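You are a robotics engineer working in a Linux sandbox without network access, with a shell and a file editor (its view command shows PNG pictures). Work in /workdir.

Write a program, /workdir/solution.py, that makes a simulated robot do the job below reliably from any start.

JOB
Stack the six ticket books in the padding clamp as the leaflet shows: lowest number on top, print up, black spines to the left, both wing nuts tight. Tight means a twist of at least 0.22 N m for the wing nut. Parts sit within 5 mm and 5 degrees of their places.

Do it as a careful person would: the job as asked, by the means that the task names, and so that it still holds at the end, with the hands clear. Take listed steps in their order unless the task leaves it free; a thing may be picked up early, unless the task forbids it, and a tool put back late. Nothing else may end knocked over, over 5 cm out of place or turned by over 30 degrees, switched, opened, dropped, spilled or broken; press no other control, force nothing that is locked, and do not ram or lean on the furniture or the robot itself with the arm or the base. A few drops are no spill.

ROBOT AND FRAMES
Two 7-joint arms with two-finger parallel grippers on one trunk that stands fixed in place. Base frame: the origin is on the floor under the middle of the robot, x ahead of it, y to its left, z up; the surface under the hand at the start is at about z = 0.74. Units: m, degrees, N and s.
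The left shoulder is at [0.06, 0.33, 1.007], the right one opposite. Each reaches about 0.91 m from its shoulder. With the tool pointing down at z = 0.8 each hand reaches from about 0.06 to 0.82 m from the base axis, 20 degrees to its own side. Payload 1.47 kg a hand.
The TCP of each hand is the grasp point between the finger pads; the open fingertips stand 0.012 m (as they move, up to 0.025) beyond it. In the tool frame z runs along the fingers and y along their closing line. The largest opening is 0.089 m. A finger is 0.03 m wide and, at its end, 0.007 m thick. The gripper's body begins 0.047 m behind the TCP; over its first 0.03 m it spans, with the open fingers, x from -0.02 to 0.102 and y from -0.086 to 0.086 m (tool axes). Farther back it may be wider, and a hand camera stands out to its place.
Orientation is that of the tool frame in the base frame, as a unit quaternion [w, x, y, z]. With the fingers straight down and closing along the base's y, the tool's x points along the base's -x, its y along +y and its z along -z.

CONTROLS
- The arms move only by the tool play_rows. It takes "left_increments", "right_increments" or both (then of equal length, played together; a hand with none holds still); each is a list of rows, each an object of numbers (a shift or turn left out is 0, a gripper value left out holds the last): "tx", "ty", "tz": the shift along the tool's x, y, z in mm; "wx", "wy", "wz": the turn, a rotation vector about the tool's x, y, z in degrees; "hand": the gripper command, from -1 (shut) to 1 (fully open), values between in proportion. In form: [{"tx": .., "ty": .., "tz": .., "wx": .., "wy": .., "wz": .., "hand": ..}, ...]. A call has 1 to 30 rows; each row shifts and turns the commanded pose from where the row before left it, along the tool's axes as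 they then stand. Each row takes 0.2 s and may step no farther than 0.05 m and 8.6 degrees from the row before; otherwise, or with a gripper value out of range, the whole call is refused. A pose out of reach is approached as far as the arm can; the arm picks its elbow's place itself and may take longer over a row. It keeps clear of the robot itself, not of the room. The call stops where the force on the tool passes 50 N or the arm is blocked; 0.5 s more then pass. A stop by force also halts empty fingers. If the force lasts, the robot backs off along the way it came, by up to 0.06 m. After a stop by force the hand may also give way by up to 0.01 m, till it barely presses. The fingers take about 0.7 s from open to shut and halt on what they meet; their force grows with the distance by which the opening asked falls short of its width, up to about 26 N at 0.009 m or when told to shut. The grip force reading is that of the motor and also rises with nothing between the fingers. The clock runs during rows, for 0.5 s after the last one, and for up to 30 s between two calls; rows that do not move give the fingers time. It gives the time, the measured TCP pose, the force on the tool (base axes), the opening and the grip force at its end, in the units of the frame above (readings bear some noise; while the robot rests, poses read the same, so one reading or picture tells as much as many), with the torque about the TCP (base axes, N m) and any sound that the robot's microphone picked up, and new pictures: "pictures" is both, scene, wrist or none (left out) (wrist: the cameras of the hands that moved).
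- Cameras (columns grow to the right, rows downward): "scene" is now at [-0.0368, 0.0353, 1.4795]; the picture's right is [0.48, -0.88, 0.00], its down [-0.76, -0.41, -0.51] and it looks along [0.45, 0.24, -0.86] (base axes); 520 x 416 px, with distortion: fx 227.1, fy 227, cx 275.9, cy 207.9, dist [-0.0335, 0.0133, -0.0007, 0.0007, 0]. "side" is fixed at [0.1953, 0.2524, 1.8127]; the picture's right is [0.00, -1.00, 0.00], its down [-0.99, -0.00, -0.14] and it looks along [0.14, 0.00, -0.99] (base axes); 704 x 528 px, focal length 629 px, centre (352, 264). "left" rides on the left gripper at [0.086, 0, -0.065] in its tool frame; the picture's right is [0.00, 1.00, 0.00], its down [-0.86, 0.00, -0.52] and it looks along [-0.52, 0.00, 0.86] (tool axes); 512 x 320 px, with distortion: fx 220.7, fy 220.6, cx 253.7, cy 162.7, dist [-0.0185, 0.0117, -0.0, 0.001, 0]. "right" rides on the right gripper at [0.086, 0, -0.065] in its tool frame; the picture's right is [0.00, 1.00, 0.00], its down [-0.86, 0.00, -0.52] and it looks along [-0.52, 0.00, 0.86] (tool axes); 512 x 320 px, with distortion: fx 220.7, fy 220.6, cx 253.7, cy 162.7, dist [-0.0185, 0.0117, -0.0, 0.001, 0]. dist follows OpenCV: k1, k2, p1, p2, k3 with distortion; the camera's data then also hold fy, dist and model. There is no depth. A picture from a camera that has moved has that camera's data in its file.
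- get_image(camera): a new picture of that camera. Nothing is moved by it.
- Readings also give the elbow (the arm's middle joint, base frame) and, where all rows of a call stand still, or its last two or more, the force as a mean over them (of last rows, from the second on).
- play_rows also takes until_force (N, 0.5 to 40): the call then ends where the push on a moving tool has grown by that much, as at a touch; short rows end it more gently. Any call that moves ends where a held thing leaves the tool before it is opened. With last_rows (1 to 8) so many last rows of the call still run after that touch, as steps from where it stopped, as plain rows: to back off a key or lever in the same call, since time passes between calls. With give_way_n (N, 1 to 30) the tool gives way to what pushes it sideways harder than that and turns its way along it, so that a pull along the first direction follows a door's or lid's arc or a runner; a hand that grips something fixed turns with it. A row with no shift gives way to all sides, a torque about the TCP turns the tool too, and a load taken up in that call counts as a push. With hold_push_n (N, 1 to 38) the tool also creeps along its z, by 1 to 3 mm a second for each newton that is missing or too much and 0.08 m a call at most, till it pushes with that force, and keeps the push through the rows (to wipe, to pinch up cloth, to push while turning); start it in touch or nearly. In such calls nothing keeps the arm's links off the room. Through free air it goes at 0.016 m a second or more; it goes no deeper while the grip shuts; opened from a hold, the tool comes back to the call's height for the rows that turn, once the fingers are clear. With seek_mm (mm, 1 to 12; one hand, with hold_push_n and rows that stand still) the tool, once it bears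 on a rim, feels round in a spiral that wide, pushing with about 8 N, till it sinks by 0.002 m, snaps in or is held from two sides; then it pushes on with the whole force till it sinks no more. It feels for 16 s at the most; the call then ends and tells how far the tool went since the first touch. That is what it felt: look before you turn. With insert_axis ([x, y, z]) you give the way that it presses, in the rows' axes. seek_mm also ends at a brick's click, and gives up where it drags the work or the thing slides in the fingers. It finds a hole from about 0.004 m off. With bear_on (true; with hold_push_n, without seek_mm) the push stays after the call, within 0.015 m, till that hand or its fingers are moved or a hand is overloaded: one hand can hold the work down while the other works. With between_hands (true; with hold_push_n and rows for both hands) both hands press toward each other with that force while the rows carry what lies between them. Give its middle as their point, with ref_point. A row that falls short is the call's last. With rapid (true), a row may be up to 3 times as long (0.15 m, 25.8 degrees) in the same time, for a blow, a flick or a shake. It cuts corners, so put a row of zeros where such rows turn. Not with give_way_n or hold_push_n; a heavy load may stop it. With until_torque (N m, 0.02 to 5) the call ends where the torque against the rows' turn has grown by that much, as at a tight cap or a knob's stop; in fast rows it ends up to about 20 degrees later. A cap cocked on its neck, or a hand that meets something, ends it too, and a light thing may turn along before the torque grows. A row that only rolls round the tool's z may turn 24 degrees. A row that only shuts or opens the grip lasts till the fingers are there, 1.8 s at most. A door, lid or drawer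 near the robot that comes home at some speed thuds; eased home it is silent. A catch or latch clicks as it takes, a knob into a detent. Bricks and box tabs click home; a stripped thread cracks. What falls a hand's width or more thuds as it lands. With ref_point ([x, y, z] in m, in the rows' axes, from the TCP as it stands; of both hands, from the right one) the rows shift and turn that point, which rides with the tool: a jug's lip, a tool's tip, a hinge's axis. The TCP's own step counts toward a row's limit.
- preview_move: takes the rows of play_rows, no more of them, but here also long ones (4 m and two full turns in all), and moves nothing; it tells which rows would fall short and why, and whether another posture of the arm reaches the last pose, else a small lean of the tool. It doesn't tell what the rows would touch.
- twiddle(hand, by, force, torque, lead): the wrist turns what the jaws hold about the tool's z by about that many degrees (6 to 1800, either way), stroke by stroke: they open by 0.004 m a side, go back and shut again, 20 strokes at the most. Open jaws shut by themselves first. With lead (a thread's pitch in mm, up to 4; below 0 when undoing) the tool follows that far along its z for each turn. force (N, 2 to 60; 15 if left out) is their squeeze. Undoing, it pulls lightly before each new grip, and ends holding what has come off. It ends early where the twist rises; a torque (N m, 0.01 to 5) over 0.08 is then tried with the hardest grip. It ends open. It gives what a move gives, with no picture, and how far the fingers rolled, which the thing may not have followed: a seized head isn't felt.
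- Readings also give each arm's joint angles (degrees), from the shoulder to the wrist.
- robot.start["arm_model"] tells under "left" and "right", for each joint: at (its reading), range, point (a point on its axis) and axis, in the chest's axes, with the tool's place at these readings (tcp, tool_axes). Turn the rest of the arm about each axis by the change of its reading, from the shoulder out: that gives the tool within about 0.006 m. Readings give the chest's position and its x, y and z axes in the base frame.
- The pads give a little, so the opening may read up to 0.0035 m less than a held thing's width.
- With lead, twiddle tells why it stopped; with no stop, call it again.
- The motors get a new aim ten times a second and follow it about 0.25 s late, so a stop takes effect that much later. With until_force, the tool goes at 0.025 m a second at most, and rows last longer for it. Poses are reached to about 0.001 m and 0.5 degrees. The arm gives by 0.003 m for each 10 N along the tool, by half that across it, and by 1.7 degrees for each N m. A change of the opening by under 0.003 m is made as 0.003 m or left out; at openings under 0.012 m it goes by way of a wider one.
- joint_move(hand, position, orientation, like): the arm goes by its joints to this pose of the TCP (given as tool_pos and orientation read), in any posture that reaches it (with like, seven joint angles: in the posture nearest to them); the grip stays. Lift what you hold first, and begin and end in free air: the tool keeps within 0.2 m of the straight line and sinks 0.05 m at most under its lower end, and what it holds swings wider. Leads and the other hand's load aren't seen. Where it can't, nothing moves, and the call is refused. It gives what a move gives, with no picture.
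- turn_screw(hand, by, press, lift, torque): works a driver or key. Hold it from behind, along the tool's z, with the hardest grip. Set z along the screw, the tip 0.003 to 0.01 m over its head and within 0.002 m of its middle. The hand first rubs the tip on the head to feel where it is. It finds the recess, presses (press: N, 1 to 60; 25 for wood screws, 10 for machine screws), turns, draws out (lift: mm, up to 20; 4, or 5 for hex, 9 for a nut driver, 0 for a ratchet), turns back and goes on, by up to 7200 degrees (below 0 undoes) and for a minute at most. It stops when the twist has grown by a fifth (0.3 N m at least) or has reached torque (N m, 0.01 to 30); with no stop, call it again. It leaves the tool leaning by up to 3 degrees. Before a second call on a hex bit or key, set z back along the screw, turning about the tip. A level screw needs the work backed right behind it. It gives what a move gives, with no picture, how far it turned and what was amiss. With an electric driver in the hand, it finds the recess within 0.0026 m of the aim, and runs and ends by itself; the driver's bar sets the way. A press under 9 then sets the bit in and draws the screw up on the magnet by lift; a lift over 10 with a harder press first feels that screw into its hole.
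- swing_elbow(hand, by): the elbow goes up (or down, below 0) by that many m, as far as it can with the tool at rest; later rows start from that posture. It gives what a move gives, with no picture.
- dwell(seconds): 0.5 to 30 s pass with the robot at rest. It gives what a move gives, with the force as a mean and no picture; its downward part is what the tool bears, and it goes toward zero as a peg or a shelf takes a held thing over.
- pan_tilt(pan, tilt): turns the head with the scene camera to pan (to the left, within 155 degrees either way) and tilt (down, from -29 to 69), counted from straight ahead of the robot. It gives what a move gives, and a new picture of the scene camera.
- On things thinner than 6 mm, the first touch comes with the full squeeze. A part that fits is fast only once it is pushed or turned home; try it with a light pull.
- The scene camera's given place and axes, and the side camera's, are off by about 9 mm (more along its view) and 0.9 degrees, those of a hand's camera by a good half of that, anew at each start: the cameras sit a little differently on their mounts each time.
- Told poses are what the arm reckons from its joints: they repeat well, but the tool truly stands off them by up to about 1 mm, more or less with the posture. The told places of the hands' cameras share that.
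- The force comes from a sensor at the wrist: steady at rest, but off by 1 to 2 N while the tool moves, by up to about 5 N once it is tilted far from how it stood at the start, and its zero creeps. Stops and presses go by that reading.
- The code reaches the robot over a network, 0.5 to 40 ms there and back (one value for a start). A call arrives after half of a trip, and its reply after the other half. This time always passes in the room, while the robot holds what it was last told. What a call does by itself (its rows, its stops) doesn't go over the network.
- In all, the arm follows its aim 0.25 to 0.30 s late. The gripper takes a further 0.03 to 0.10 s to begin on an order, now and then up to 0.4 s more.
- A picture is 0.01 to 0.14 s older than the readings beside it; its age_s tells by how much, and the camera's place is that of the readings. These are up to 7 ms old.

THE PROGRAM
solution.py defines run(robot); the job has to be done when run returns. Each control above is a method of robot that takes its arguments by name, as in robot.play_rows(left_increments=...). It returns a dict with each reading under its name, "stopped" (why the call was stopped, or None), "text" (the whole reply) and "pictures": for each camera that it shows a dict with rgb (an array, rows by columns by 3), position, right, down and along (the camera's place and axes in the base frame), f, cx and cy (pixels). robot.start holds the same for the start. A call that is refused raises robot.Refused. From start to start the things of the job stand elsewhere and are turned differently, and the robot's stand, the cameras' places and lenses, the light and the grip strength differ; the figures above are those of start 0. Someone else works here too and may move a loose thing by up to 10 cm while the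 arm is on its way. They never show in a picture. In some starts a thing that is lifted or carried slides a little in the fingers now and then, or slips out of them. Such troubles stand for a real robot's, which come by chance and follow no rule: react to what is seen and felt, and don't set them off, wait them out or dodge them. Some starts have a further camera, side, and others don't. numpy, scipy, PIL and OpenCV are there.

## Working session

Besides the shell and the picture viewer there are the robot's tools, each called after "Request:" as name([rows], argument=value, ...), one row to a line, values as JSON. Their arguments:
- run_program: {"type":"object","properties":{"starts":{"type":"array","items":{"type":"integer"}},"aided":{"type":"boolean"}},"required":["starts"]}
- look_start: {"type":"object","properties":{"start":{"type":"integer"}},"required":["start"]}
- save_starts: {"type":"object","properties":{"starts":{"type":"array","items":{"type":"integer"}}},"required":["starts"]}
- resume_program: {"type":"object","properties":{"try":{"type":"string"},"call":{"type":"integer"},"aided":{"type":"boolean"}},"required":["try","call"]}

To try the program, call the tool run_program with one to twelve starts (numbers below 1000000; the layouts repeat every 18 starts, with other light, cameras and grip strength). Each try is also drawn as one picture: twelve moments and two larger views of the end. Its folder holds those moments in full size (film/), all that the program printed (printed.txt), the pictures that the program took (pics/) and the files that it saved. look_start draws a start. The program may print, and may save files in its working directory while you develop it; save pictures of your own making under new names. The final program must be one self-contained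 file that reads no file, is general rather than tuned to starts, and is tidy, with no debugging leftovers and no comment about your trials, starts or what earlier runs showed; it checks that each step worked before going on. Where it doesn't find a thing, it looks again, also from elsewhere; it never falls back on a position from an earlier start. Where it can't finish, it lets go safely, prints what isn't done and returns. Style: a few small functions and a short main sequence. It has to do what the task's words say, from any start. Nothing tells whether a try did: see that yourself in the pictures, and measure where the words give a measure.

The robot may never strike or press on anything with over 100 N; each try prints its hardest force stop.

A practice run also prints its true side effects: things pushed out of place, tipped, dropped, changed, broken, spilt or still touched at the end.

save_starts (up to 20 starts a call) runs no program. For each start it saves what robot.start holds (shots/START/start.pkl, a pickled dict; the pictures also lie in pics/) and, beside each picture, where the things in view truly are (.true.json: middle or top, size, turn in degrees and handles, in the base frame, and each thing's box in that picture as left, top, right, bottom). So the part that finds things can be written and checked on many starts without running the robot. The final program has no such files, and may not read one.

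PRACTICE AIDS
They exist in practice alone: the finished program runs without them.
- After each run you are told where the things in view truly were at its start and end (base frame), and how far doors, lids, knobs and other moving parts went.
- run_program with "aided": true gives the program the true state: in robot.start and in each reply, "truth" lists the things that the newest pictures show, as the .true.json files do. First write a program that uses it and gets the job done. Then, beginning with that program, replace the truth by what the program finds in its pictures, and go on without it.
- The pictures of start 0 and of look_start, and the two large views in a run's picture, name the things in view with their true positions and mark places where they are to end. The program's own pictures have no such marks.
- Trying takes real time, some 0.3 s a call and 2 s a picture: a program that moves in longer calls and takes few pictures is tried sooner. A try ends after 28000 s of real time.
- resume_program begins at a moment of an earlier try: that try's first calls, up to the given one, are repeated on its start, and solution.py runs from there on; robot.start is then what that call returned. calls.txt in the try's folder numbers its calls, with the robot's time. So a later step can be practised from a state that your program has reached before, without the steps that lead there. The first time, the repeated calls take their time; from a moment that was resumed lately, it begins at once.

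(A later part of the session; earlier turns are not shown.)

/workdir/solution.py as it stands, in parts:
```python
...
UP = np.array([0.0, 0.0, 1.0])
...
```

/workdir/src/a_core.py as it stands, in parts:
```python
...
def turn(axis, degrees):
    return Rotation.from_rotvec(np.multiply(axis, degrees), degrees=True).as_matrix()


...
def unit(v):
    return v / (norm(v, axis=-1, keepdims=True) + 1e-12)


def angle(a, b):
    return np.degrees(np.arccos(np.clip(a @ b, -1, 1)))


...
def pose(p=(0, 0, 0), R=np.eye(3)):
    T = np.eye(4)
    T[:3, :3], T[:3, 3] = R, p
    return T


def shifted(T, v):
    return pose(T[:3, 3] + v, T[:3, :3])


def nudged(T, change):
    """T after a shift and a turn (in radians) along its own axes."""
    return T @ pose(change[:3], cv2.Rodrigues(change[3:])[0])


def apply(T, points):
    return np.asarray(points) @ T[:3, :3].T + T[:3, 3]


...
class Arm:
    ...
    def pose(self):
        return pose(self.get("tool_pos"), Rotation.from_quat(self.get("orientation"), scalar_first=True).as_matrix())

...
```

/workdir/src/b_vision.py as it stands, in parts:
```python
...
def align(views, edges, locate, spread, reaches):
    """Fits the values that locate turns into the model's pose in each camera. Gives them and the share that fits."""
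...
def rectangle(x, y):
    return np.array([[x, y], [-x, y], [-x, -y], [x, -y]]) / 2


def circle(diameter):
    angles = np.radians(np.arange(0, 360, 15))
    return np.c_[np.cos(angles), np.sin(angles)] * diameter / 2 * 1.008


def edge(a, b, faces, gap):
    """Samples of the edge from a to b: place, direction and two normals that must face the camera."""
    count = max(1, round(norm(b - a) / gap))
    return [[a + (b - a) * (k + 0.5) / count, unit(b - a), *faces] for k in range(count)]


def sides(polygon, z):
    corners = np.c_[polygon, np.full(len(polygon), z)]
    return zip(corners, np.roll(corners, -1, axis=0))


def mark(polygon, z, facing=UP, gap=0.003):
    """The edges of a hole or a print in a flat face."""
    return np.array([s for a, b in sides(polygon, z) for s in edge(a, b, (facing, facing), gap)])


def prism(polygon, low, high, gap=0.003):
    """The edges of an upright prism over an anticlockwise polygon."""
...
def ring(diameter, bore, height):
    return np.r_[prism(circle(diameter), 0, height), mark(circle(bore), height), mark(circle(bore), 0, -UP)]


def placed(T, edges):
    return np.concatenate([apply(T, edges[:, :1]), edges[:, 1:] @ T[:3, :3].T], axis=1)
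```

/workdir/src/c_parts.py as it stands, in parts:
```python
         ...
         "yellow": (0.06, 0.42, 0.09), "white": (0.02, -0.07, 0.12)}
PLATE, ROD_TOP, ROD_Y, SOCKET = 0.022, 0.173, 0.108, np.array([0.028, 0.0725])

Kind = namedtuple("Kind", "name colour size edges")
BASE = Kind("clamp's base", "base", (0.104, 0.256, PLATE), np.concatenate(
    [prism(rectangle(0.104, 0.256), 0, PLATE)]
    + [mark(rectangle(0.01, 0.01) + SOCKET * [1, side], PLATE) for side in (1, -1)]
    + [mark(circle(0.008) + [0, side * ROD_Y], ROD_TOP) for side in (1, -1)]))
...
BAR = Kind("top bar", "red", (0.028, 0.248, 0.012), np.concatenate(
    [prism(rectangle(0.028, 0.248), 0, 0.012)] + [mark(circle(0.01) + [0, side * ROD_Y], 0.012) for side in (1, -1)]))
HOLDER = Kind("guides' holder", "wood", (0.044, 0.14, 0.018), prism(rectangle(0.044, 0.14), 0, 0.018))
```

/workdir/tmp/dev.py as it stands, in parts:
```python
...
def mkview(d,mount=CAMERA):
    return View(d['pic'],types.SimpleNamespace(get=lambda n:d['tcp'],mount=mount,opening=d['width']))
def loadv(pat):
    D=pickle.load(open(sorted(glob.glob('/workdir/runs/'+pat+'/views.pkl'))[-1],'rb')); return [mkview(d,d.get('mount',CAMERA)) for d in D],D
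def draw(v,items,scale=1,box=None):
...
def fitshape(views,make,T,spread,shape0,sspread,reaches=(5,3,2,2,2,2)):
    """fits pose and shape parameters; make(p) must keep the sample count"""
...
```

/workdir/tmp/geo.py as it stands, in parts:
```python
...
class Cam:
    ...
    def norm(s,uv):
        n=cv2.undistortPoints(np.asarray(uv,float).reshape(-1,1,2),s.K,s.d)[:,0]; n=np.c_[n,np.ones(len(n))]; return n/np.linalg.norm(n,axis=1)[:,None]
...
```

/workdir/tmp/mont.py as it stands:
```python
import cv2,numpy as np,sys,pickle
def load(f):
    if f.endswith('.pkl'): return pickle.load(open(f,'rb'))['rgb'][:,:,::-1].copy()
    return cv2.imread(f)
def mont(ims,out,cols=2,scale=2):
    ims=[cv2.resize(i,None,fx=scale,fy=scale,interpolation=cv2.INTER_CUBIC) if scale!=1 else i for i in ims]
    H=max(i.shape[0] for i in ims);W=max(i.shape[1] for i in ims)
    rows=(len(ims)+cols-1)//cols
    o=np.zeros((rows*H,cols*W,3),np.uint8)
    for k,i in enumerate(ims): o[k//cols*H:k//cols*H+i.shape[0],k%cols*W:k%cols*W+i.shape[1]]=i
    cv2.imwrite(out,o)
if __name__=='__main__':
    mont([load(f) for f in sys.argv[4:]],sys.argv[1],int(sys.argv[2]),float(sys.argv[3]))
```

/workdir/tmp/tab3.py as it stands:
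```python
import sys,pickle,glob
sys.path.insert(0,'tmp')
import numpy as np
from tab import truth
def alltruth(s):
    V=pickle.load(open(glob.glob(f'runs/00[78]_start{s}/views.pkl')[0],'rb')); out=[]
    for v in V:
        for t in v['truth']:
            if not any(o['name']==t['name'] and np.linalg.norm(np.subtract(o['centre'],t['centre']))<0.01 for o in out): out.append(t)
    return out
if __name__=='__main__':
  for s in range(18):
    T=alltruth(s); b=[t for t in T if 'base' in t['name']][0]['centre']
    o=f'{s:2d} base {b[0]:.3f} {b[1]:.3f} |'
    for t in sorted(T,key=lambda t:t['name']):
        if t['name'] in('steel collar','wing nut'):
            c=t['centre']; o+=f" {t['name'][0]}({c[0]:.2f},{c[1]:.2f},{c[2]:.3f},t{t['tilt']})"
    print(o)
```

View /workdir/tmp/a.png

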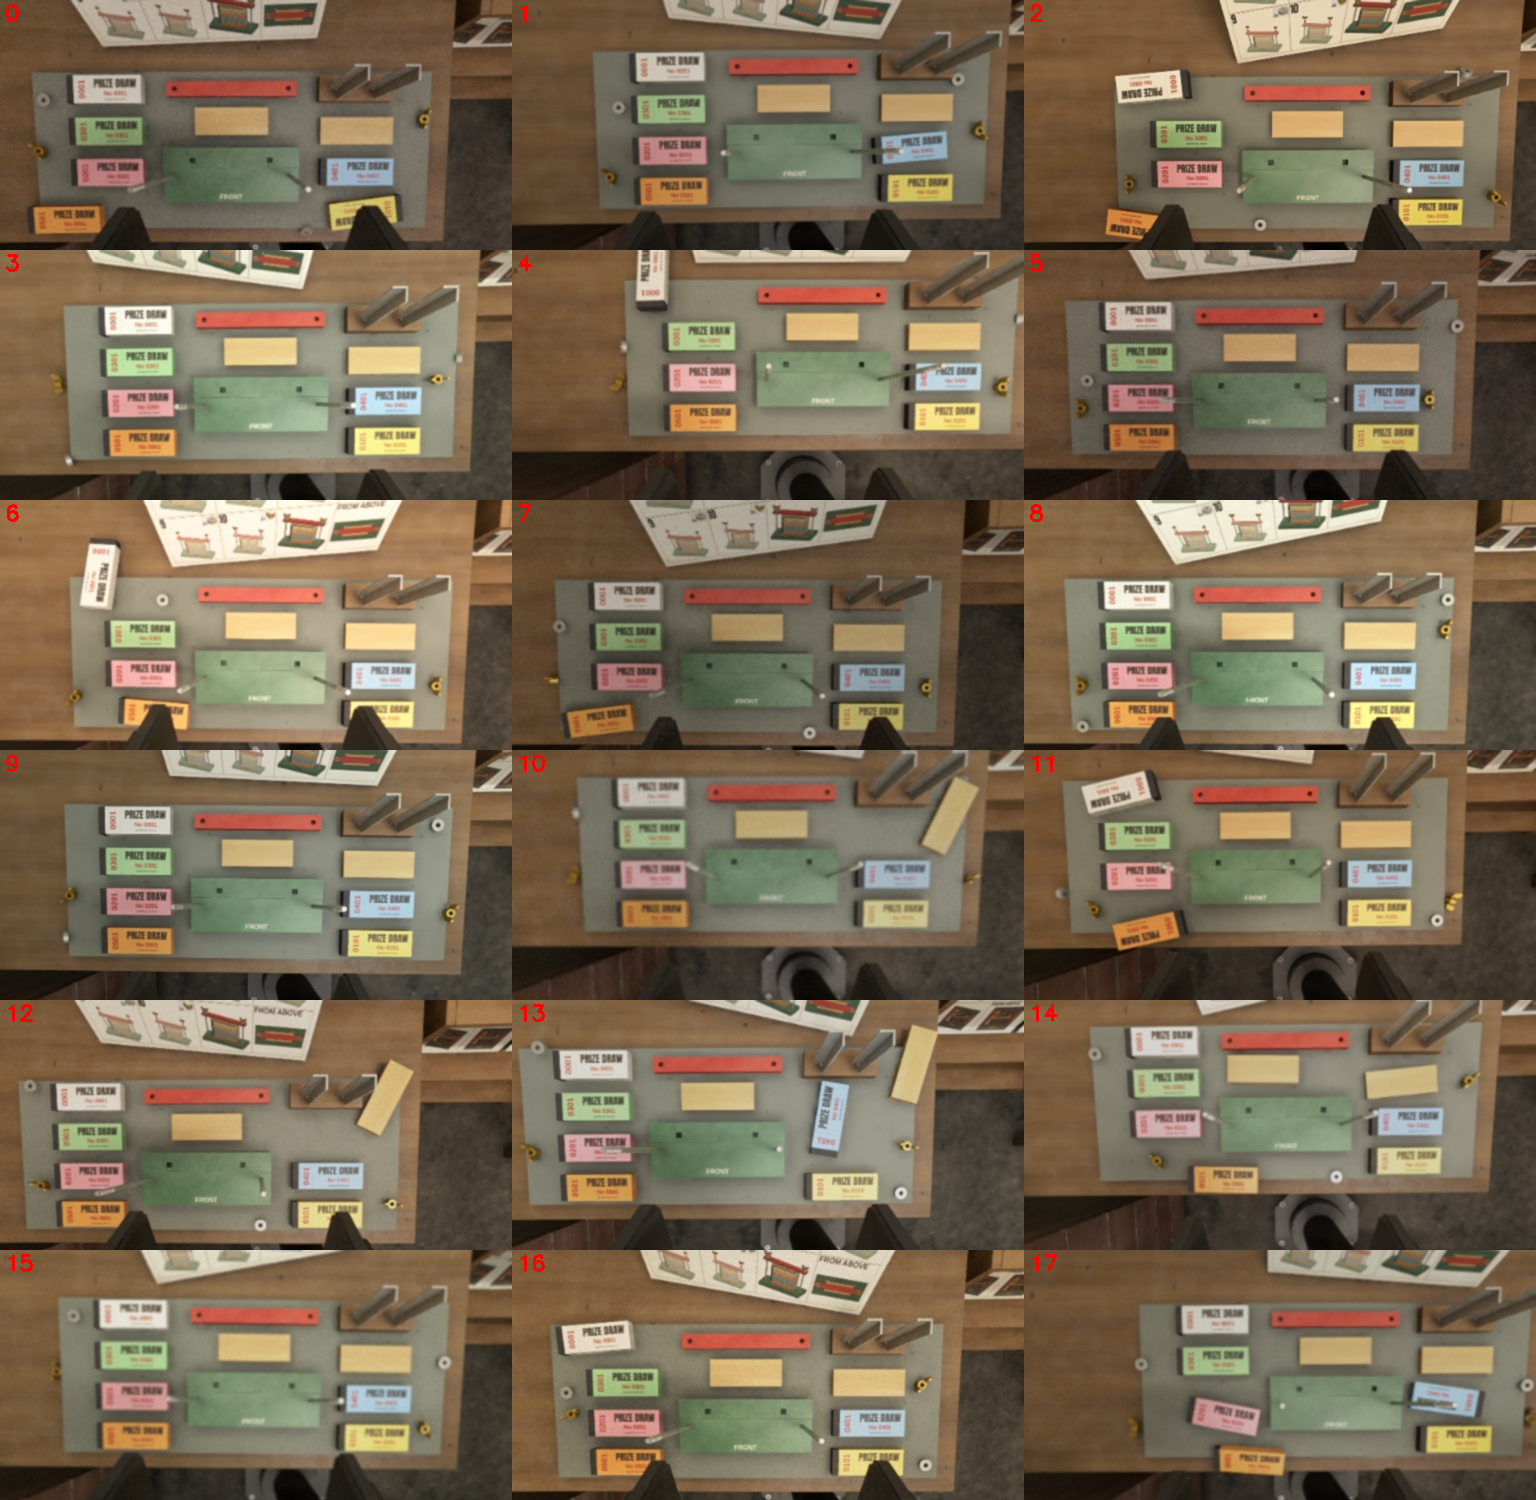

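```bash
cd /workdir && cat > tmp/cal.py <<'E'
from dev import *
def calib(views,T):
    def locate(v): return [inv(view.tool@nudged(CAMERA,v[:6]))@shifted(nudged(T,v[6:12]),v[12+3*k:15+3*k]) for k,view in enumerate(views)]
    sp=np.r_[.004,.004,.007,[.01]*3,.01,.01,1e-5,1e-5,1e-5,.05,[3e-4]*3*len(views)]
    v,s=align(views,BASE.edges,locate,sp,(14,10,7,5,3,2,2))
    M=nudged(CAMERA,v[:6])
    for view in views: view.camera=view.tool@M
    return M,nudged(T,v[6:12]),s
def truepose(t):
    return pose([*t['centre'][:2],t['foot_top_z'][0]],turn(UP,t['yaw']+90))
if __name__=='__main__':
  for s in range(18):
    Vs,D=loadv(f'00[78]_start{s}'); b=truepose([t for t in alltruth(s) if 'base' in t['name']][0])
    M,T2,s2=calib(Vs[:5],b); M2,T3,s3=calib(Vs[5:],b)
    for k,d in enumerate(D): d['mount']=M if k<5 else M2
    pickle.dump(D,open(glob.glob(f'runs/00[78]_start{s}/views.pkl')[0],'wb'))
    print(s,round(s2,2),round(s3,2),end='|')
E
python tmp/cal.py; ls runs/009_start5 runs/010_start5 runs/012_start5 runs/013_start5 runs/014_start5 | grep -v txt | tr '\n' ' '
cat > tmp/v3.py <<'E'
from cal import *
Vs,D=loadv('00[78]_start3'); ims=[]
for k in (0,5,7,8): ims.append(draw(Vs[k],[],4,([.573,-.04,.83],170)))
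mont(ims,'tmp/a.png',2,1)
E
python tmp/v3.py
```

```text
0 0.78 0.83|1 0.83 0.8|2 0.85 0.82|3 0.83 0.82|4 0.82 0.82|5 0.8 0.77|6 0.85 0.81|7 0.78 0.67|8 0.83 0.72|9 0.85 0.8|10 0.72 0.78|11 0.79 0.84|12 0.78 0.78|13 0.8 0.83|14 0.83 0.85|15 0.72 0.82|16 0.83 0.81|17 0.81 0.75|runs/009_start5: film film.png pics solution.py v01_pre.pkl v02_held.pkl v03_over.pkl v04_in.pkl v05_after.pkl v06_pre.pkl v07_held.pkl v08_over.pkl v09_in.pkl v10_after.pkl  runs/010_start5: film film.png pics solution.py v01_board.pkl v02_board.pkl v03_board.pkl v04_board.pkl v05_board.pkl v06_b.pkl v07_orange.pkl v08_b.pkl  runs/012_start5: film film.png pics solution.py v01_bar.pkl v02_bar.pkl v03_bar.pkl v04_bar.pkl v05_bar.pkl v06_bar.pkl v07_bar.pkl  runs/013_start5: film film.png pics solution.py v01_pre.pkl v02_at.pkl v03_col.pkl v04_col.pkl v05_col.pkl v06_col.pkl v07_col.pkl v08_end.pkl  runs/014_start5: film film.png pics solution.py v01_pre.pkl v02_at.pkl v03_nut.pkl v04_nut.pkl v05_nut.pkl v06_nut.pkl 
```

View /workdir/tmp/a.png

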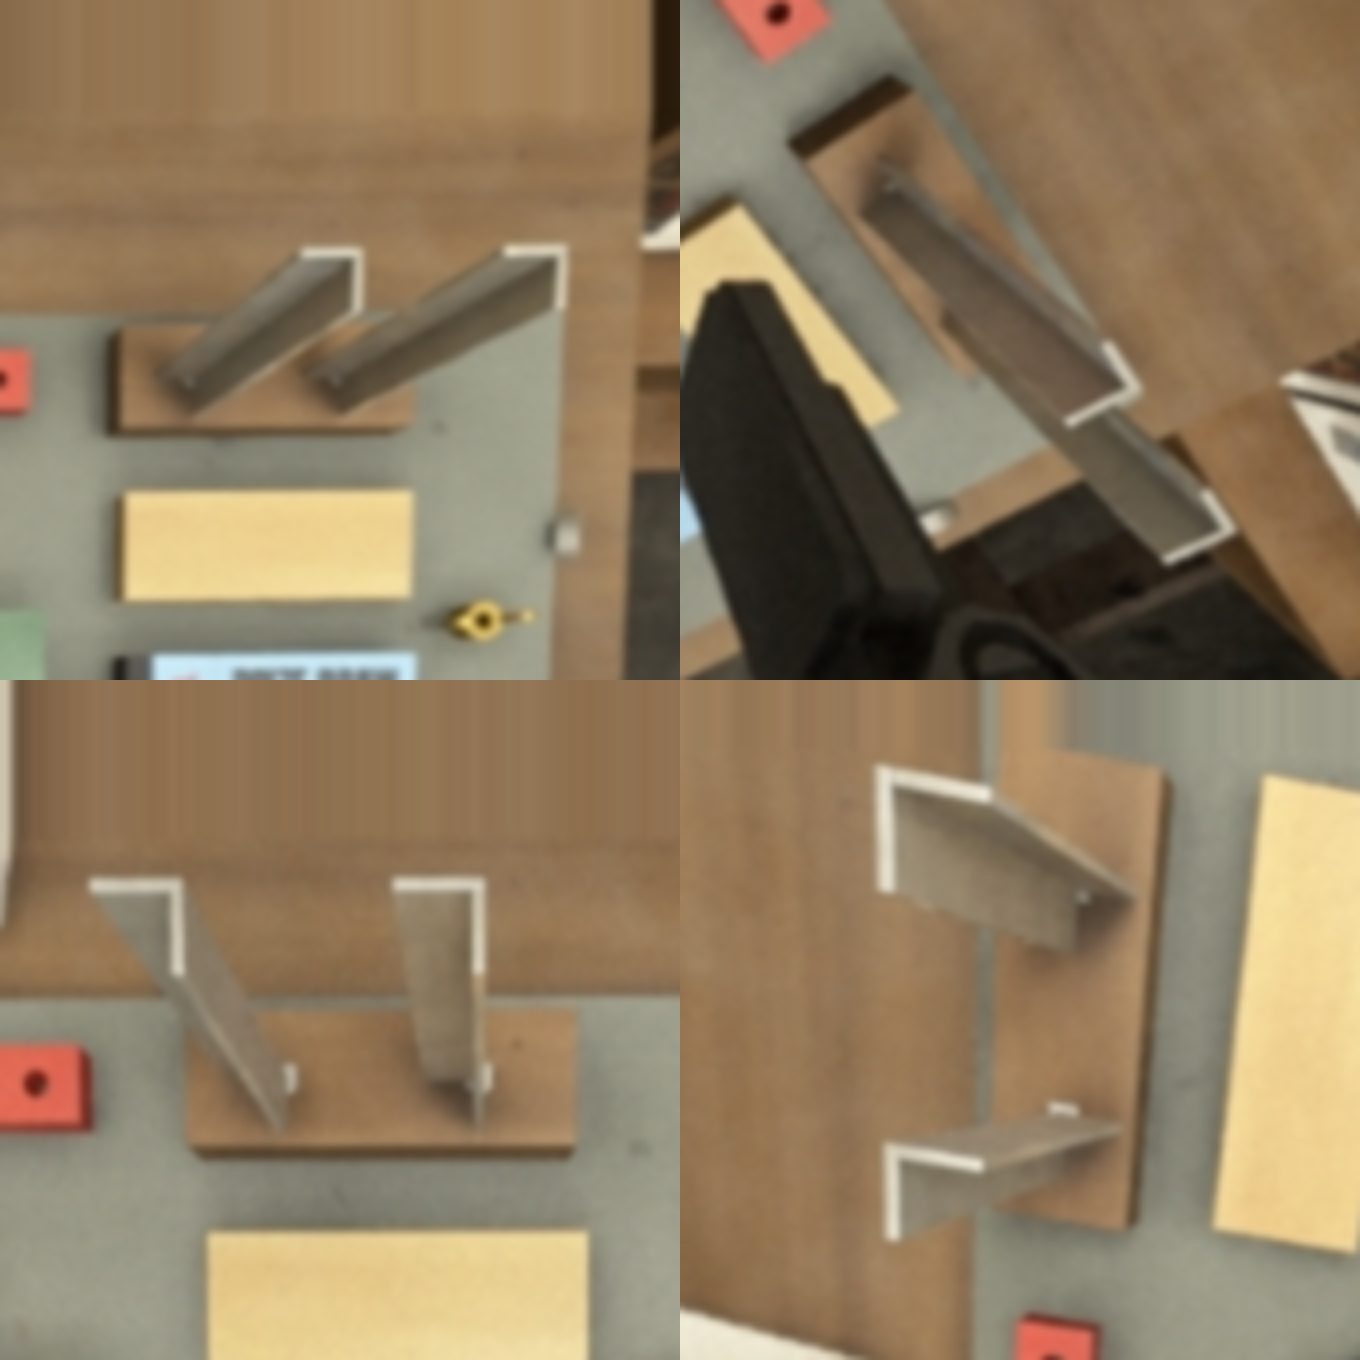

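```bash
cd /workdir && python tmp/mont.py tmp/a.png 3 1 runs/009_start5/v0[1-9]*.pkl && python - <<'E'
import pickle,glob
for f in sorted(glob.glob('/workdir/runs/009_start5/v*.pkl')):
    d=pickle.load(open(f,'rb')); print(f[-12:],d['side'],d['tcp'],d['width'],[(t['centre'],t['yaw'],t['tilt']) for t in d['truth'] if 'guide' in t['name']])
E
```

```text
/v01_pre.pkl left [0.5715, 0.048, 0.9707] 0.0405 [([0.573, 0.047, 0.819], -90.0, 0), ([0.573, -0.023, 0.819], -90.0, 0)]
v02_held.pkl left [0.5715, 0.0486, 0.8983] 0.0216 [([0.573, 0.047, 0.85], -90.0, 0), ([0.573, -0.023, 0.819], -90.0, 0)]
v03_over.pkl left [0.4343, 0.3032, 0.888] 0.0216 [([0.437, 0.305, 0.842], 0.0, 0), ([0.573, -0.023, 0.819], -90.0, 0)]
5/v04_in.pkl left [0.4369, 0.2971, 0.8694] 0.0216 [([0.439, 0.302, 0.824], 1.0, 3), ([0.573, -0.023, 0.819], -90.0, 0)]
05_after.pkl left [0.4371, 0.2967, 0.9694] 0.0396 [([0.438, 0.305, 0.823], 0.0, 0), ([0.573, -0.023, 0.819], -90.0, 0)]
/v06_pre.pkl left [0.5711, -0.0216, 0.9694] 0.0396 [([0.438, 0.305, 0.823], 0.0, 0), ([0.573, -0.023, 0.819], -90.0, 0)]
v07_held.pkl left [0.5718, -0.0211, 0.898] 0.0216 [([0.438, 0.305, 0.823], 0.0, 0), ([0.574, -0.023, 0.85], -90.0, 0)]
v08_over.pkl left [0.4349, 0.1772, 0.8892] 0.0216 [([0.438, 0.305, 0.823], 0.0, 0), ([0.437, 0.176, 0.842], -89.0, 1)]
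5/v09_in.pkl left [0.4306, 0.177, 0.8691] 0.0216 [([0.438, 0.305, 0.823], 0.0, 0), ([0.435, 0.175, 0.824], -89.0, 3)]
10_after.pkl left [0.4288, 0.1787, 0.9635] 0.0396 [([0.438, 0.305, 0.823], 0.0, 0), ([0.438, 0.175, 0.823], -90.0, 0)]
```

View /workdir/tmp/a.png

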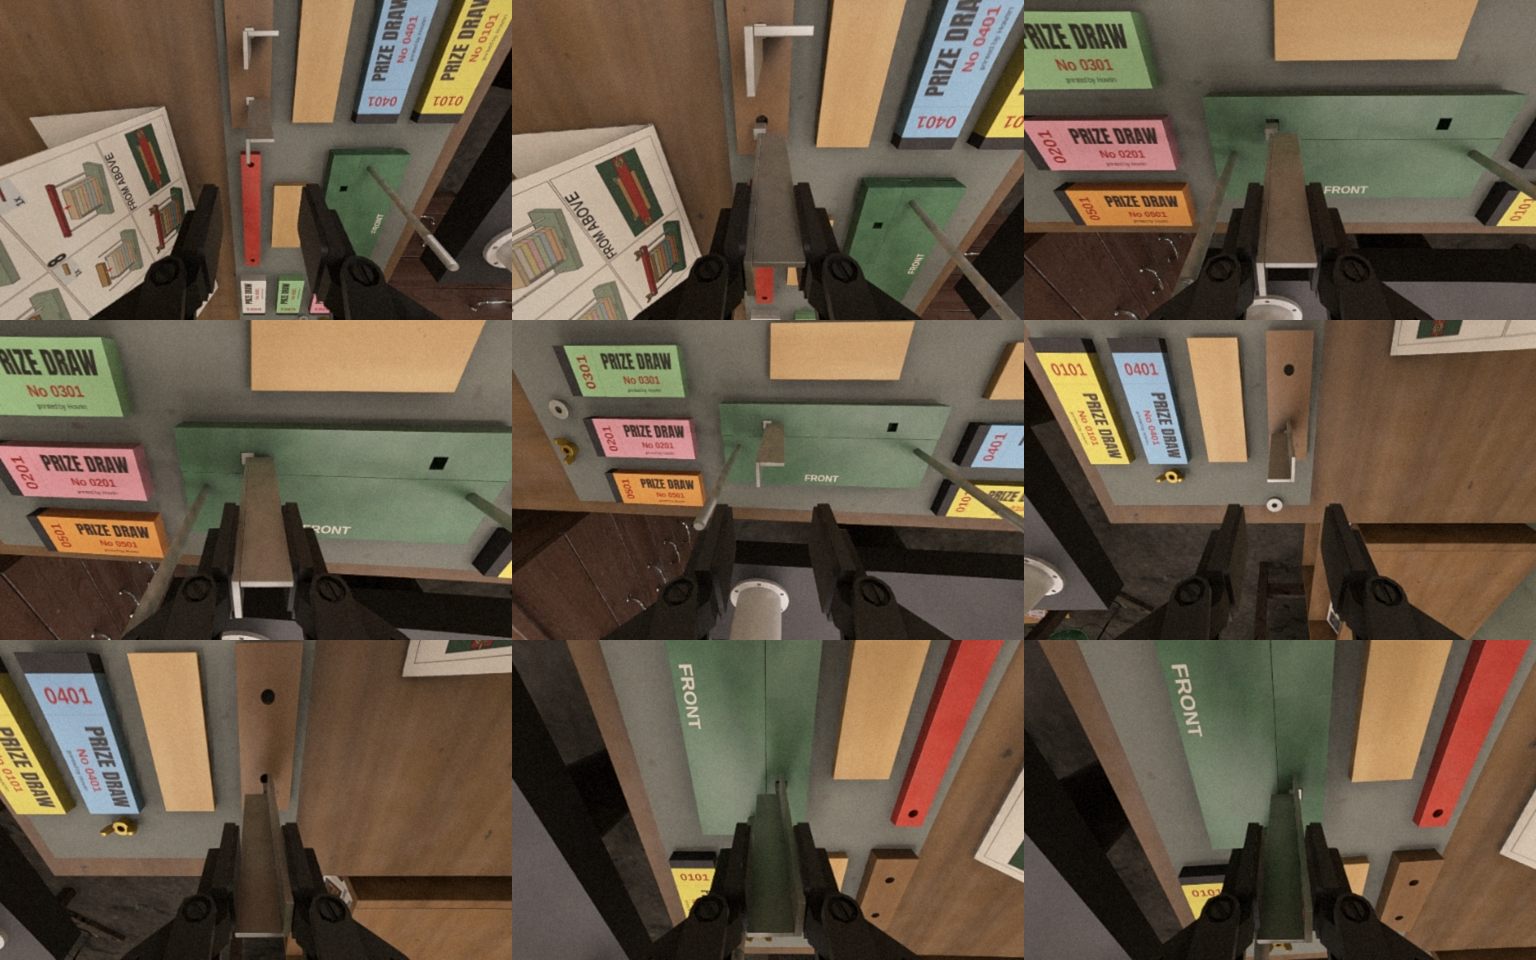

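```bash
cd /workdir && cat > tmp/t6.py <<'E'
from cal import *
def gm(p):
    c,L,w,g,h,H=p
    poly=np.array([[c,c],[c-L,c],[c-L,c-w],[c-w,c-w],[c-w,c-L],[c,c-L]])
    return np.r_[mark(poly,H,UP,.0023),prism(poly,h,H,.0071)]
def rp(p): return prism(rectangle(p[0],p[1]),0,p[2],.0071)
G=[];H=[];M=[]
for s in range(18):
    Vs,D=loadv(f'00[78]_start{s}'); A=alltruth(s); b=truepose([t for t in A if 'base' in t['name']][0])
    for t in A:
        if 'guide' in t['name']:
            T=pose(np.array(t['centre'])*[1,1,0]+[.0078,-.0078,.757],turn(UP,-90))
            try: T2,p,sc=fitshape([Vs[0]]+Vs[5:],gm,T,[.002,.002,1e-5,.01,.01,.02],[.0015,.022,.003,.009,.013,.125],[1e-5,.001,.001,1e-5,.002,.002]); G.append(np.r_[p,T2[:3,3]-T[:3,3],sc/1e3])
            except Exception as e: pass
    T=shifted(b,[.164,-.236,0]); T2,p,sc=fitshape([Vs[0]]+Vs[5:],rp,T,[.004,.004,1e-5,1e-5,1e-5,.02],[.0501,.14,.018],[.003,.003,.003],(8,5,3,2,2,2)); H.append(np.r_[p,T2[:3,3]-b[:3,3],sc/1e3])
    T=shifted(b,[.043,0,-.012]); T2,p,sc=fitshape(Vs,rp,T,[.004,.004,1e-5,1e-5,1e-5,.02],[.3,.78,.012],[.003,.003,.001],(8,5,3,2,2,2)); M.append(np.r_[p,T2[:3,3]-b[:3,3],sc/1e3])
for X_ in (G,H,M): print(len(X_),np.median(X_,0)*1e3,np.std(X_,0)*1e3)
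E
python tmp/t6.py 2>&1 | tail -8
cat > tmp/v4.py <<'E'
from cal import *
rows=[]
for s in (21,22,25,28,29,35):
    Vs,D=loadv(f'020_start{s}')
    for v,d in zip(Vs,D):
        if d['tag']=='small': rows.append(draw(v,[],2,(d['thing']['centre'],84)))
    print(s,[(d['side'][0],d['thing']['name'][0],d['thing']['tilt']) for d in D if d['tag']=='small'])
mont(rows,'tmp/a.png',9,1)
E
python tmp/v4.py
```

```text
36 [  1.5   21.25   3.1    9.    13.6  126.08   0.06   0.58   0.     0.74] [0.   0.12 0.15 0.   0.32 0.3  0.37 0.68 0.   0.04]
18 [  48.04  139.59   17.76  163.43 -235.      0.      0.76] [1.29 0.24 0.26 0.67 0.62 0.   0.03]
18 [309.65 779.14  12.43  44.98  -0.1  -12.     0.74] [0.23 0.76 0.27 0.39 0.44 0.   0.04]
21 [('l', 's', 49), ('l', 's', 49), ('l', 's', 49), ('l', 'w', 90), ('l', 'w', 90), ('l', 'w', 90), ('r', 's', 46), ('r', 's', 46), ('r', 's', 46), ('r', 'w', 0), ('r', 'w', 0), ('r', 'w', 0)]
22 [('l', 's', 47), ('l', 's', 47), ('l', 's', 47), ('l', 'w', 90), ('l', 'w', 90), ('l', 'w', 90), ('r', 's', 47), ('r', 's', 47), ('r', 's', 47), ('r', 'w', 0), ('r', 'w', 0), ('r', 'w', 0)]
25 [('l', 's', 0), ('l', 's', 0), ('l', 's', 0), ('l', 'w', 53), ('l', 'w', 53), ('l', 'w', 53), ('r', 's', 0), ('r', 'w', 0), ('r', 'w', 0), ('r', 'w', 0)]
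28 [('l', 's', 41), ('l', 's', 41), ('l', 's', 41), ('l', 'w', 90), ('l', 'w', 90), ('l', 'w', 90), ('r', 'w', 23), ('r', 'w', 23), ('r', 'w', 23)]
29 [('l', 's', 90), ('l', 's', 90), ('l', 's', 90), ('l', 'w', 0), ('l', 'w', 0), ('l', 'w', 0), ('r', 's', 0), ('r', 's', 0), ('r', 's', 0), ('r', 'w', 90), ('r', 'w', 90), ('r', 'w', 90)]
35 [('l', 's', 0), ('l', 's', 0), ('l', 's', 0), ('l', 'w', 90), ('l', 'w', 90), ('l', 'w', 90), ('r', 's', 0), ('r', 's', 0), ('r', 's', 0), ('r', 'w', 127), ('r', 'w', 127), ('r', 'w', 127)]
```

View /workdir/tmp/a.png

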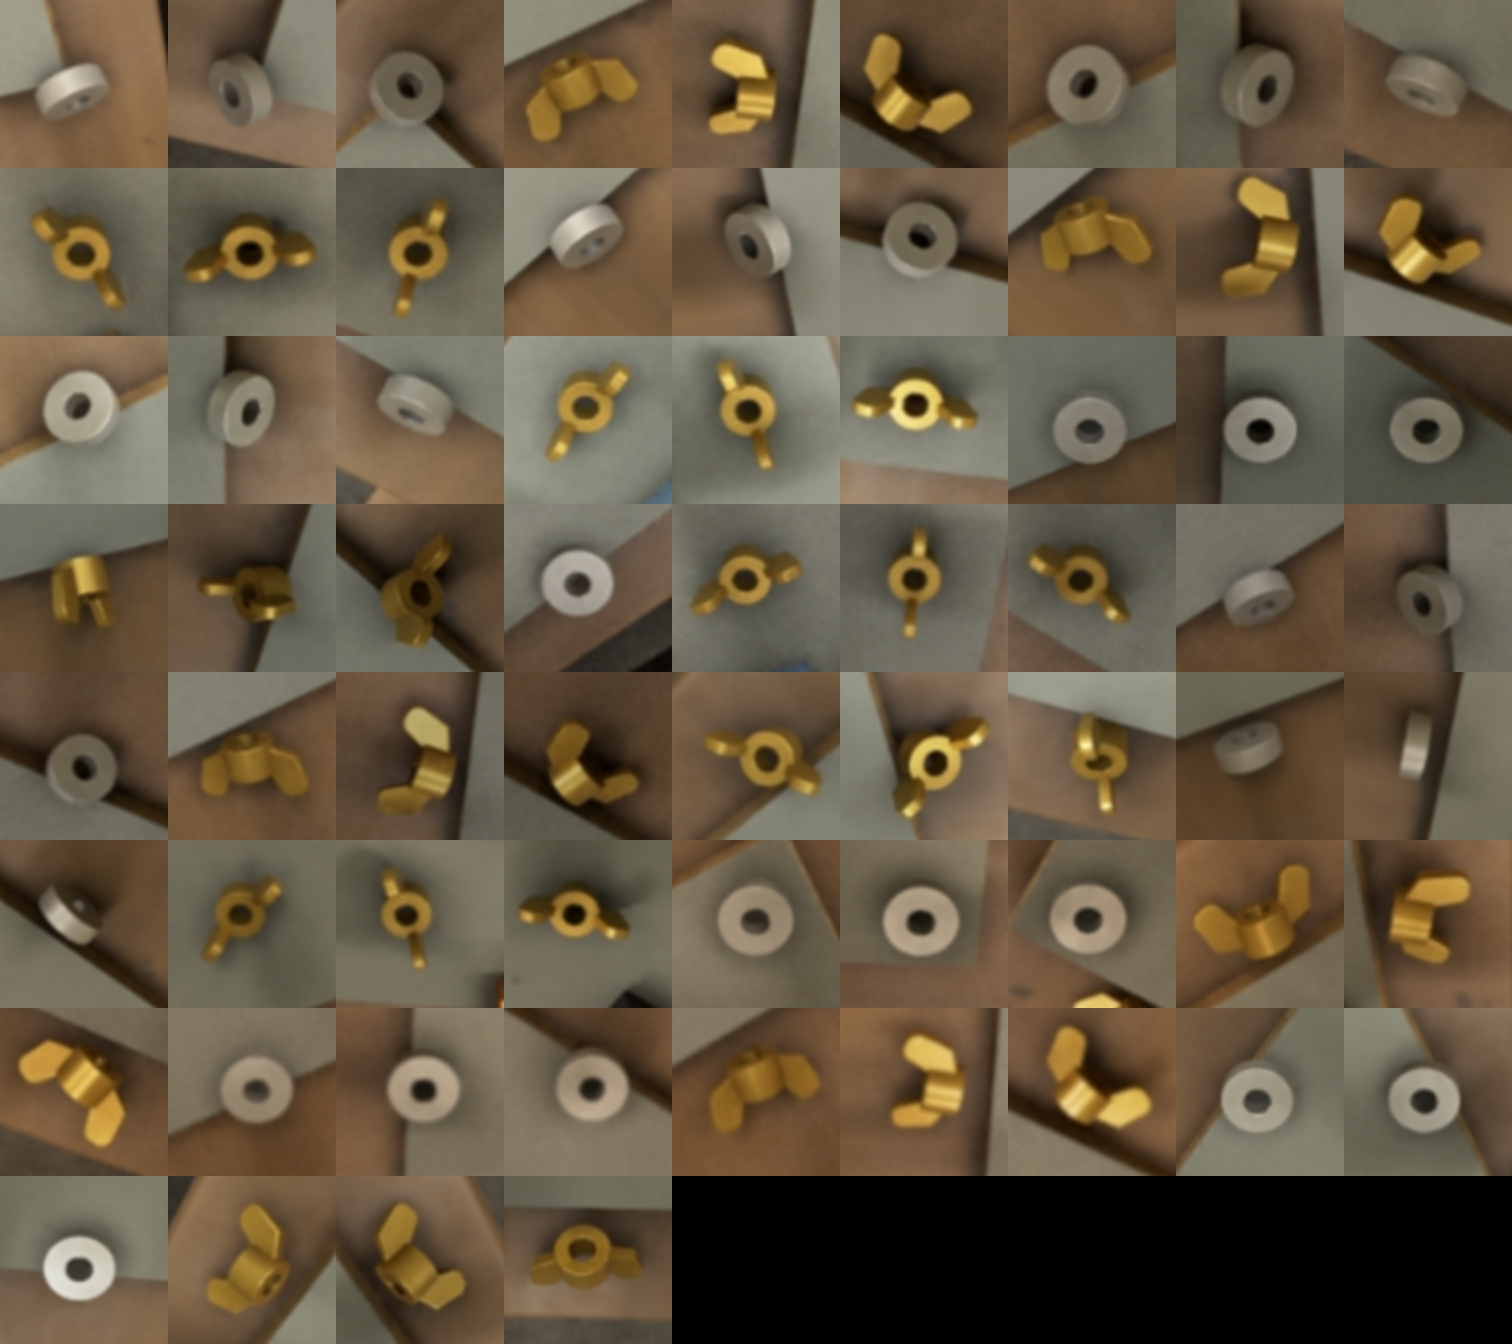

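```bash
cd /workdir
python - <<'E'
import re
s=open('/workdir/src/c_parts.py').read()
i=s.index('HOLDER = Kind')
s=s[:i]+'''MAT = Kind("mat", "mat", (0.31, 0.78, 0.012), prism(rectangle(0.31, 0.78), 0, 0.012, 0.006))
HOLDER = Kind("guides' holder", "wood", (0.048, 0.14, 0.018), prism(rectangle(0.048, 0.14), 0, 0.018))
ANGLE = np.array([[1.5, 1.5], [-20, 1.5], [-20, -1.5], [-1.5, -1.5], [-1.5, -20], [1.5, -20]]) / 1000
GUIDE = Kind("corner guide", "white", (0.025, 0.025, 0.125), np.concatenate(
    [prism(ANGLE, PEG, 0.125, 0.006), mark(ANGLE, 0.125, UP, 0.002), prism(rectangle(0.009, 0.009), 0, PEG)]))
COLLAR = Kind("collar", "white", (0.024, 0.024, 0.008), ring(0.024, 0.009, 0.008))
WING = np.array([[9, 5], [18, 11], [20, 16], [18, 21], [14, 21], [8, 12]]) / 1000
NUT = Kind("wing nut", "brass", (0.04, 0.018, 0.021), np.concatenate([ring(0.018, 0.008, 0.012)] + [
    placed(pose(R=turn(UP, yaw) @ turn(X, 90)), prism(WING, -0.00175, 0.00175, 0.002)) for yaw in (0, 180)]))
'''
s=s.replace('PLATE, ROD_TOP, ROD_Y, SOCKET = 0.022, 0.173, 0.108,','PLATE, ROD_TOP, ROD_Y, PEG, SOCKET = 0.022, 0.173, 0.108, 0.013,')
open('/workdir/src/c_parts.py','w').write(s)
E
cat > tmp/t7.py <<'E'
from cal import *
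# rough mounts for the 020 data, from the true base
for s in (21,22,25,28,29,35):
    Vs,D=loadv(f'020_start{s}'); b=truepose([t for t in alltruth(s%18) if 'base' in t['name']][0])
    edges=np.r_[BASE.edges,placed(pose([.045,0,-.012]),MAT.edges),placed(pose([.164,0,0]),BAR.edges)]
    for side in('left','right'):
        W=[mkview(d) for d in D if d['side']==side and d['tag']!='small']
        v,sc=align(W,edges,lambda v:[inv(w.tool@nudged(CAMERA,v))@b for w in W],np.r_[.004,.004,.007,[.01]*3],(14,14,10,10,7,5,3,2,2))
        print(s,side,v*1e3,round(sc,2))
        for d in D:
            if d['side']==side: d['mount']=nudged(CAMERA,v)
    pickle.dump(D,open(f'runs/020_start{s}/views.pkl','wb'))
E
python tmp/t7.py
cat > tmp/t8.py <<'E'
from cal import *
def groups():
  for s in (21,22,25,28,29,35):
    Vs,D=loadv(f'020_start{s}'); G={}
    for v,d in zip(Vs,D):
        if d['tag']=='small': G.setdefault(tuple(d['thing']['centre']),[d['thing'],[]])[1].append(v)
    for t,V in G.values(): yield s,t,V
def attitudes(kind):
    for tilt,n in ((0,1),(45,6),(90,8),(135,6),(180,1)):
        if kind is COLLAR and tilt>90: break
        for az in np.arange(n)*360/n:
            for spin in range(0,180,180 if kind is COLLAR else 36):
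                yield turn(UP,az)@turn(Y,tilt)@turn(UP,spin)
def guess(views,kind,c):
    mid=pose([0,0,kind.size[2]/2]); edges=placed(inv(mid),kind.edges); sp=[.004]*3+[.4]*3
    R=sorted((fit(views,edges,pose(c,R),sp,(8,6,4)) for R in attitudes(kind)),key=lambda r:-r[1])
    R=sorted((fit(views,edges,T,sp,(5,3,2,2)) for T,_ in R[:8]),key=lambda r:-r[1])
    return [(T@inv(mid),s) for T,s in R]
if __name__=='__main__':
  rng=np.random.default_rng(0); ims=[]; out=[]
  for s,t,V in groups():
    kind=NUT if 'nut' in t['name'] else COLLAR; c=np.array(t['centre'])+rng.normal(0,.003,3); c[2]=.755
    t0=time.time(); R=guess(V,kind,c); T,sc=R[0]; out.append((s,t,T))
    other=[x for T2,x in R if min(angle(T[:3,2],T2[:3,2]),180 if kind is NUT else angle(T[:3,2],-T2[:3,2]))>20]
    print(s,t['name'][:5],len(V),t['tilt'],round(angle(T[:3,2],UP)),(apply(T,[0,0,kind.size[2]/2])-t['centre'])*1e3,f'{sc:.2f}',np.array(other[:1]),f'{time.time()-t0:.1f}s')
    ims+=[draw(v,[(kind.edges,T)],2,(t['centre'],84)) for v in V]
  mont(ims,'tmp/a.png',9,1); pickle.dump(out,open('tmp/small.pkl','wb'))
E
python tmp/t8.py
```

```text
21 left [ 4.3  -1.63  0.04  1.49  2.68 -5.31] 0.86
21 right [ 1.82 -1.02 12.35  2.37 -5.75 -6.33] 0.82
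22 left [-1.81  1.37  0.69 -7.66  7.45  9.84] 0.88
22 right [ 4.19  2.86  3.33 -3.02 -9.65  8.67] 0.87
25 left [  2.39  -2.35   1.66  -1.65 -16.43   2.43] 0.86
25 right [ 2.31  1.67 -2.54 -9.64  7.57 -3.4 ] 0.8
28 left [-0.61 -3.57 -7.33  2.34  5.76 -8.32] 0.85
28 right [-3.11 -1.53  5.09  1.99 -0.8   1.09] 0.87
29 left [  5.08   3.91 -10.46  -4.13  -1.61   5.51] 0.85
29 right [ 0.49  1.59  6.86  0.61  4.17 10.37] 0.83
35 left [-1.29  2.8  -1.85  2.43  0.92 -2.41] 0.82
35 right [ 2.87 -1.52 -0.84 -4.43 -9.37  4.24] 0.88
21 steel 3 49 55 [-0.05 -0.32  0.39] 0.62 [0.46] 0.1s
21 wing  3 90 90 [-0.15  0.39  1.31] 0.50 [0.4] 0.8s
21 steel 3 46 47 [0.34 0.09 1.31] 0.78 [0.38] 0.1s
21 wing  3 0 9 [-2.69  0.26 -5.8 ] 0.34 [0.33] 0.9s
22 steel 3 47 82 [-9.74 -1.84  0.78] 0.37 [0.32] 0.1s
22 wing  3 90 91 [-1.53 -1.54  3.9 ] 0.36 [0.34] 0.9s
22 steel 3 47 48 [-0.93  0.83 -1.63] 0.55 [0.39] 0.1s
22 wing  3 0 49 [ 2.75 -1.32 -9.12] 0.37 [0.35] 0.9s
25 steel 3 0 1 [ 0.19 -0.14  0.5 ] 0.73 [0.46] 0.1s
25 wing  3 53 53 [-0.23 -0.07  0.49] 0.56 [0.34] 0.9s
25 steel 1 0 25 [-3.76  2.81 -6.16] 0.83 [0.69] 0.0s
25 wing  3 0 1 [ 0.23 -0.17 -0.35] 0.68 [0.49] 0.8s
28 steel 3 41 43 [-0.12 -0.7  -0.75] 0.86 [0.52] 0.1s
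28 wing  3 90 98 [ 3.39 -1.77  1.95] 0.38 [0.35] 0.8s
28 wing  3 23 152 [ 1.96  3.47 -0.3 ] 0.36 [0.34] 0.8s
29 steel 3 90 92 [-0.34  0.07 -0.52] 0.64 [0.32] 0.1s
29 wing  3 0 159 [ 1.97  2.95 -8.35] 0.40 [0.4] 0.9s
29 steel 3 0 1 [-0.38  0.3  -0.52] 0.70 [0.44] 0.1s
29 wing  3 90 87 [-1.07 -0.73  1.48] 0.43 [0.36] 0.8s
35 steel 3 0 1 [-0.06  0.37  0.08] 0.77 [0.35] 0.1s
35 wing  3 90 95 [-0.91 -0.89 -0.12] 0.45 [0.34] 0.8s
35 steel 3 0 1 [-0.12  0.04  1.22] 0.78 [0.5] 0.1s
35 wing  3 127 131 [3.51 2.4  2.93] 0.38 [0.37] 0.8s
```

```bash
cd /workdir && cat > tmp/t9.py <<'E'
from t8 import *
ims=[]; P=[]
def nm(p):
    W=np.reshape(p[:12],(6,2))
    def pr(W):
        s=[*[e for a,b in sides(W,p[12]/2) for e in edge(a,b,(UP,UP),norm(b-a)/3)],*[e for a,b in sides(W,-p[12]/2) for e in edge(a,b,(-UP,-UP),norm(b-a)/3)]]
        for a,b in list(sides(W,-p[12]/2))[:5]:
            n=unit(np.cross(b-a,UP)); s+=edge(a,b,(UP,n),norm(b-a)/3)+edge(a+p[12]*UP,b+p[12]*UP,(-UP,n),norm(b-a)/3)
        return np.array(s)
    return np.concatenate([prism(circle(p[13]),0,p[14],.0035),mark(circle(p[15]),p[14]),mark(circle(p[15]),0,-UP)]+[placed(pose(R=turn(UP,y)@turn(X,90)),pr(W)) for y in(0,180)])
for s,t,V in groups():
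    if 'nut' not in t['name']: continue
    T,sc=max((guess(V,NUT,np.array(t['centre'])+d)[0] for d in ([0,0,0],[0,0,.001])),key=lambda r:r[1])
    T2,p,s2=fitshape(V,nm,T,[.001]*3+[.05]*3,np.r_[WING.ravel(),.0035,.018,.012,.008],[.0007]*16,(3,3,2,2,2,2))
    print(s,t['tilt'],round(angle(T2[:3,2],UP)),f'{sc:.2f} {s2:.2f}',np.round(p*1e3,1))
    if t['tilt']>50: P.append(p); ims+=[draw(v,[(nm(p),T2)],4,(t['centre'],64)) for v in V]
print(np.median(P,0)*1e3)
mont(ims[:18],'tmp/a.png',6,1)
E
python tmp/t9.py
```

```text
21 90 90 0.52 0.60 [ 9.3  4.4 18.1 10.6 20.  16.3 17.9 20.4 13.1 21.2  7.5 12.6  3.5 17.5 11.6  8.4]
21 0 8 0.53 0.59 [ 8.9  4.9 17.9 10.9 20.1 16.1 18.5 21.  14.  20.8  7.7 12.2  2.9 17.7 11.8  8.5]
22 90 94 0.41 0.48 [ 9.2  4.8 17.8 11.1 19.7 16.1 17.9 20.9 13.9 21.2  8.2 12.1  3.3 17.1 11.9  8.4]
22 0 3 0.51 0.53 [ 9.1  4.8 18.  10.9 20.1 16.2 17.9 20.8 14.  21.   8.1 12.2  3.5 17.8 12.1  8.4]
25 53 54 0.57 0.64 [ 9.   4.8 18.2 10.8 19.9 16.1 18.1 20.7 13.3 21.2  7.7 12.1  3.6 17.8 11.8  8.5]
25 0 0 0.68 0.79 [ 9.5  4.8 18.1 10.8 20.1 16.3 18.3 20.9 13.3 21.2  7.7 12.5  3.6 17.7 11.6  8.5]
28 90 90 0.48 0.57 [ 9.4  4.5 18.2 10.7 20.2 16.5 18.3 20.8 12.9 21.5  7.7 12.6  3.3 17.5 11.9  8.8]
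28 23 23 0.65 0.78 [ 9.1  4.7 18.1 10.8 19.9 16.3 17.6 20.6 13.1 21.2  7.7 12.5  3.8 18.  11.7  8.5]
29 0 0 0.67 0.75 [ 9.1  4.8 18.  10.9 20.  16.3 17.8 20.7 13.4 21.3  7.9 12.3  3.7 17.7 11.7  8.4]
29 90 90 0.54 0.60 [ 9.2  4.6 18.2 10.7 20.1 16.1 18.2 20.6 13.3 21.4  7.7 12.5  3.2 17.9 11.9  8.6]
35 90 95 0.45 0.52 [ 9.6  4.3 18.3 10.6 20.2 16.3 18.2 20.6 13.  21.4  7.5 12.9  3.3 17.3 11.7  8.2]
35 127 126 0.55 0.62 [ 9.2  4.6 18.  10.8 19.9 16.3 18.  20.8 13.2 21.5  7.6 12.2  2.8 17.7 11.5  8.3]
[ 9.24  4.58 18.18 10.73 19.96 16.25 18.08 20.7  13.17 21.44  7.67 12.51  3.29 17.5  11.78  8.36]
```

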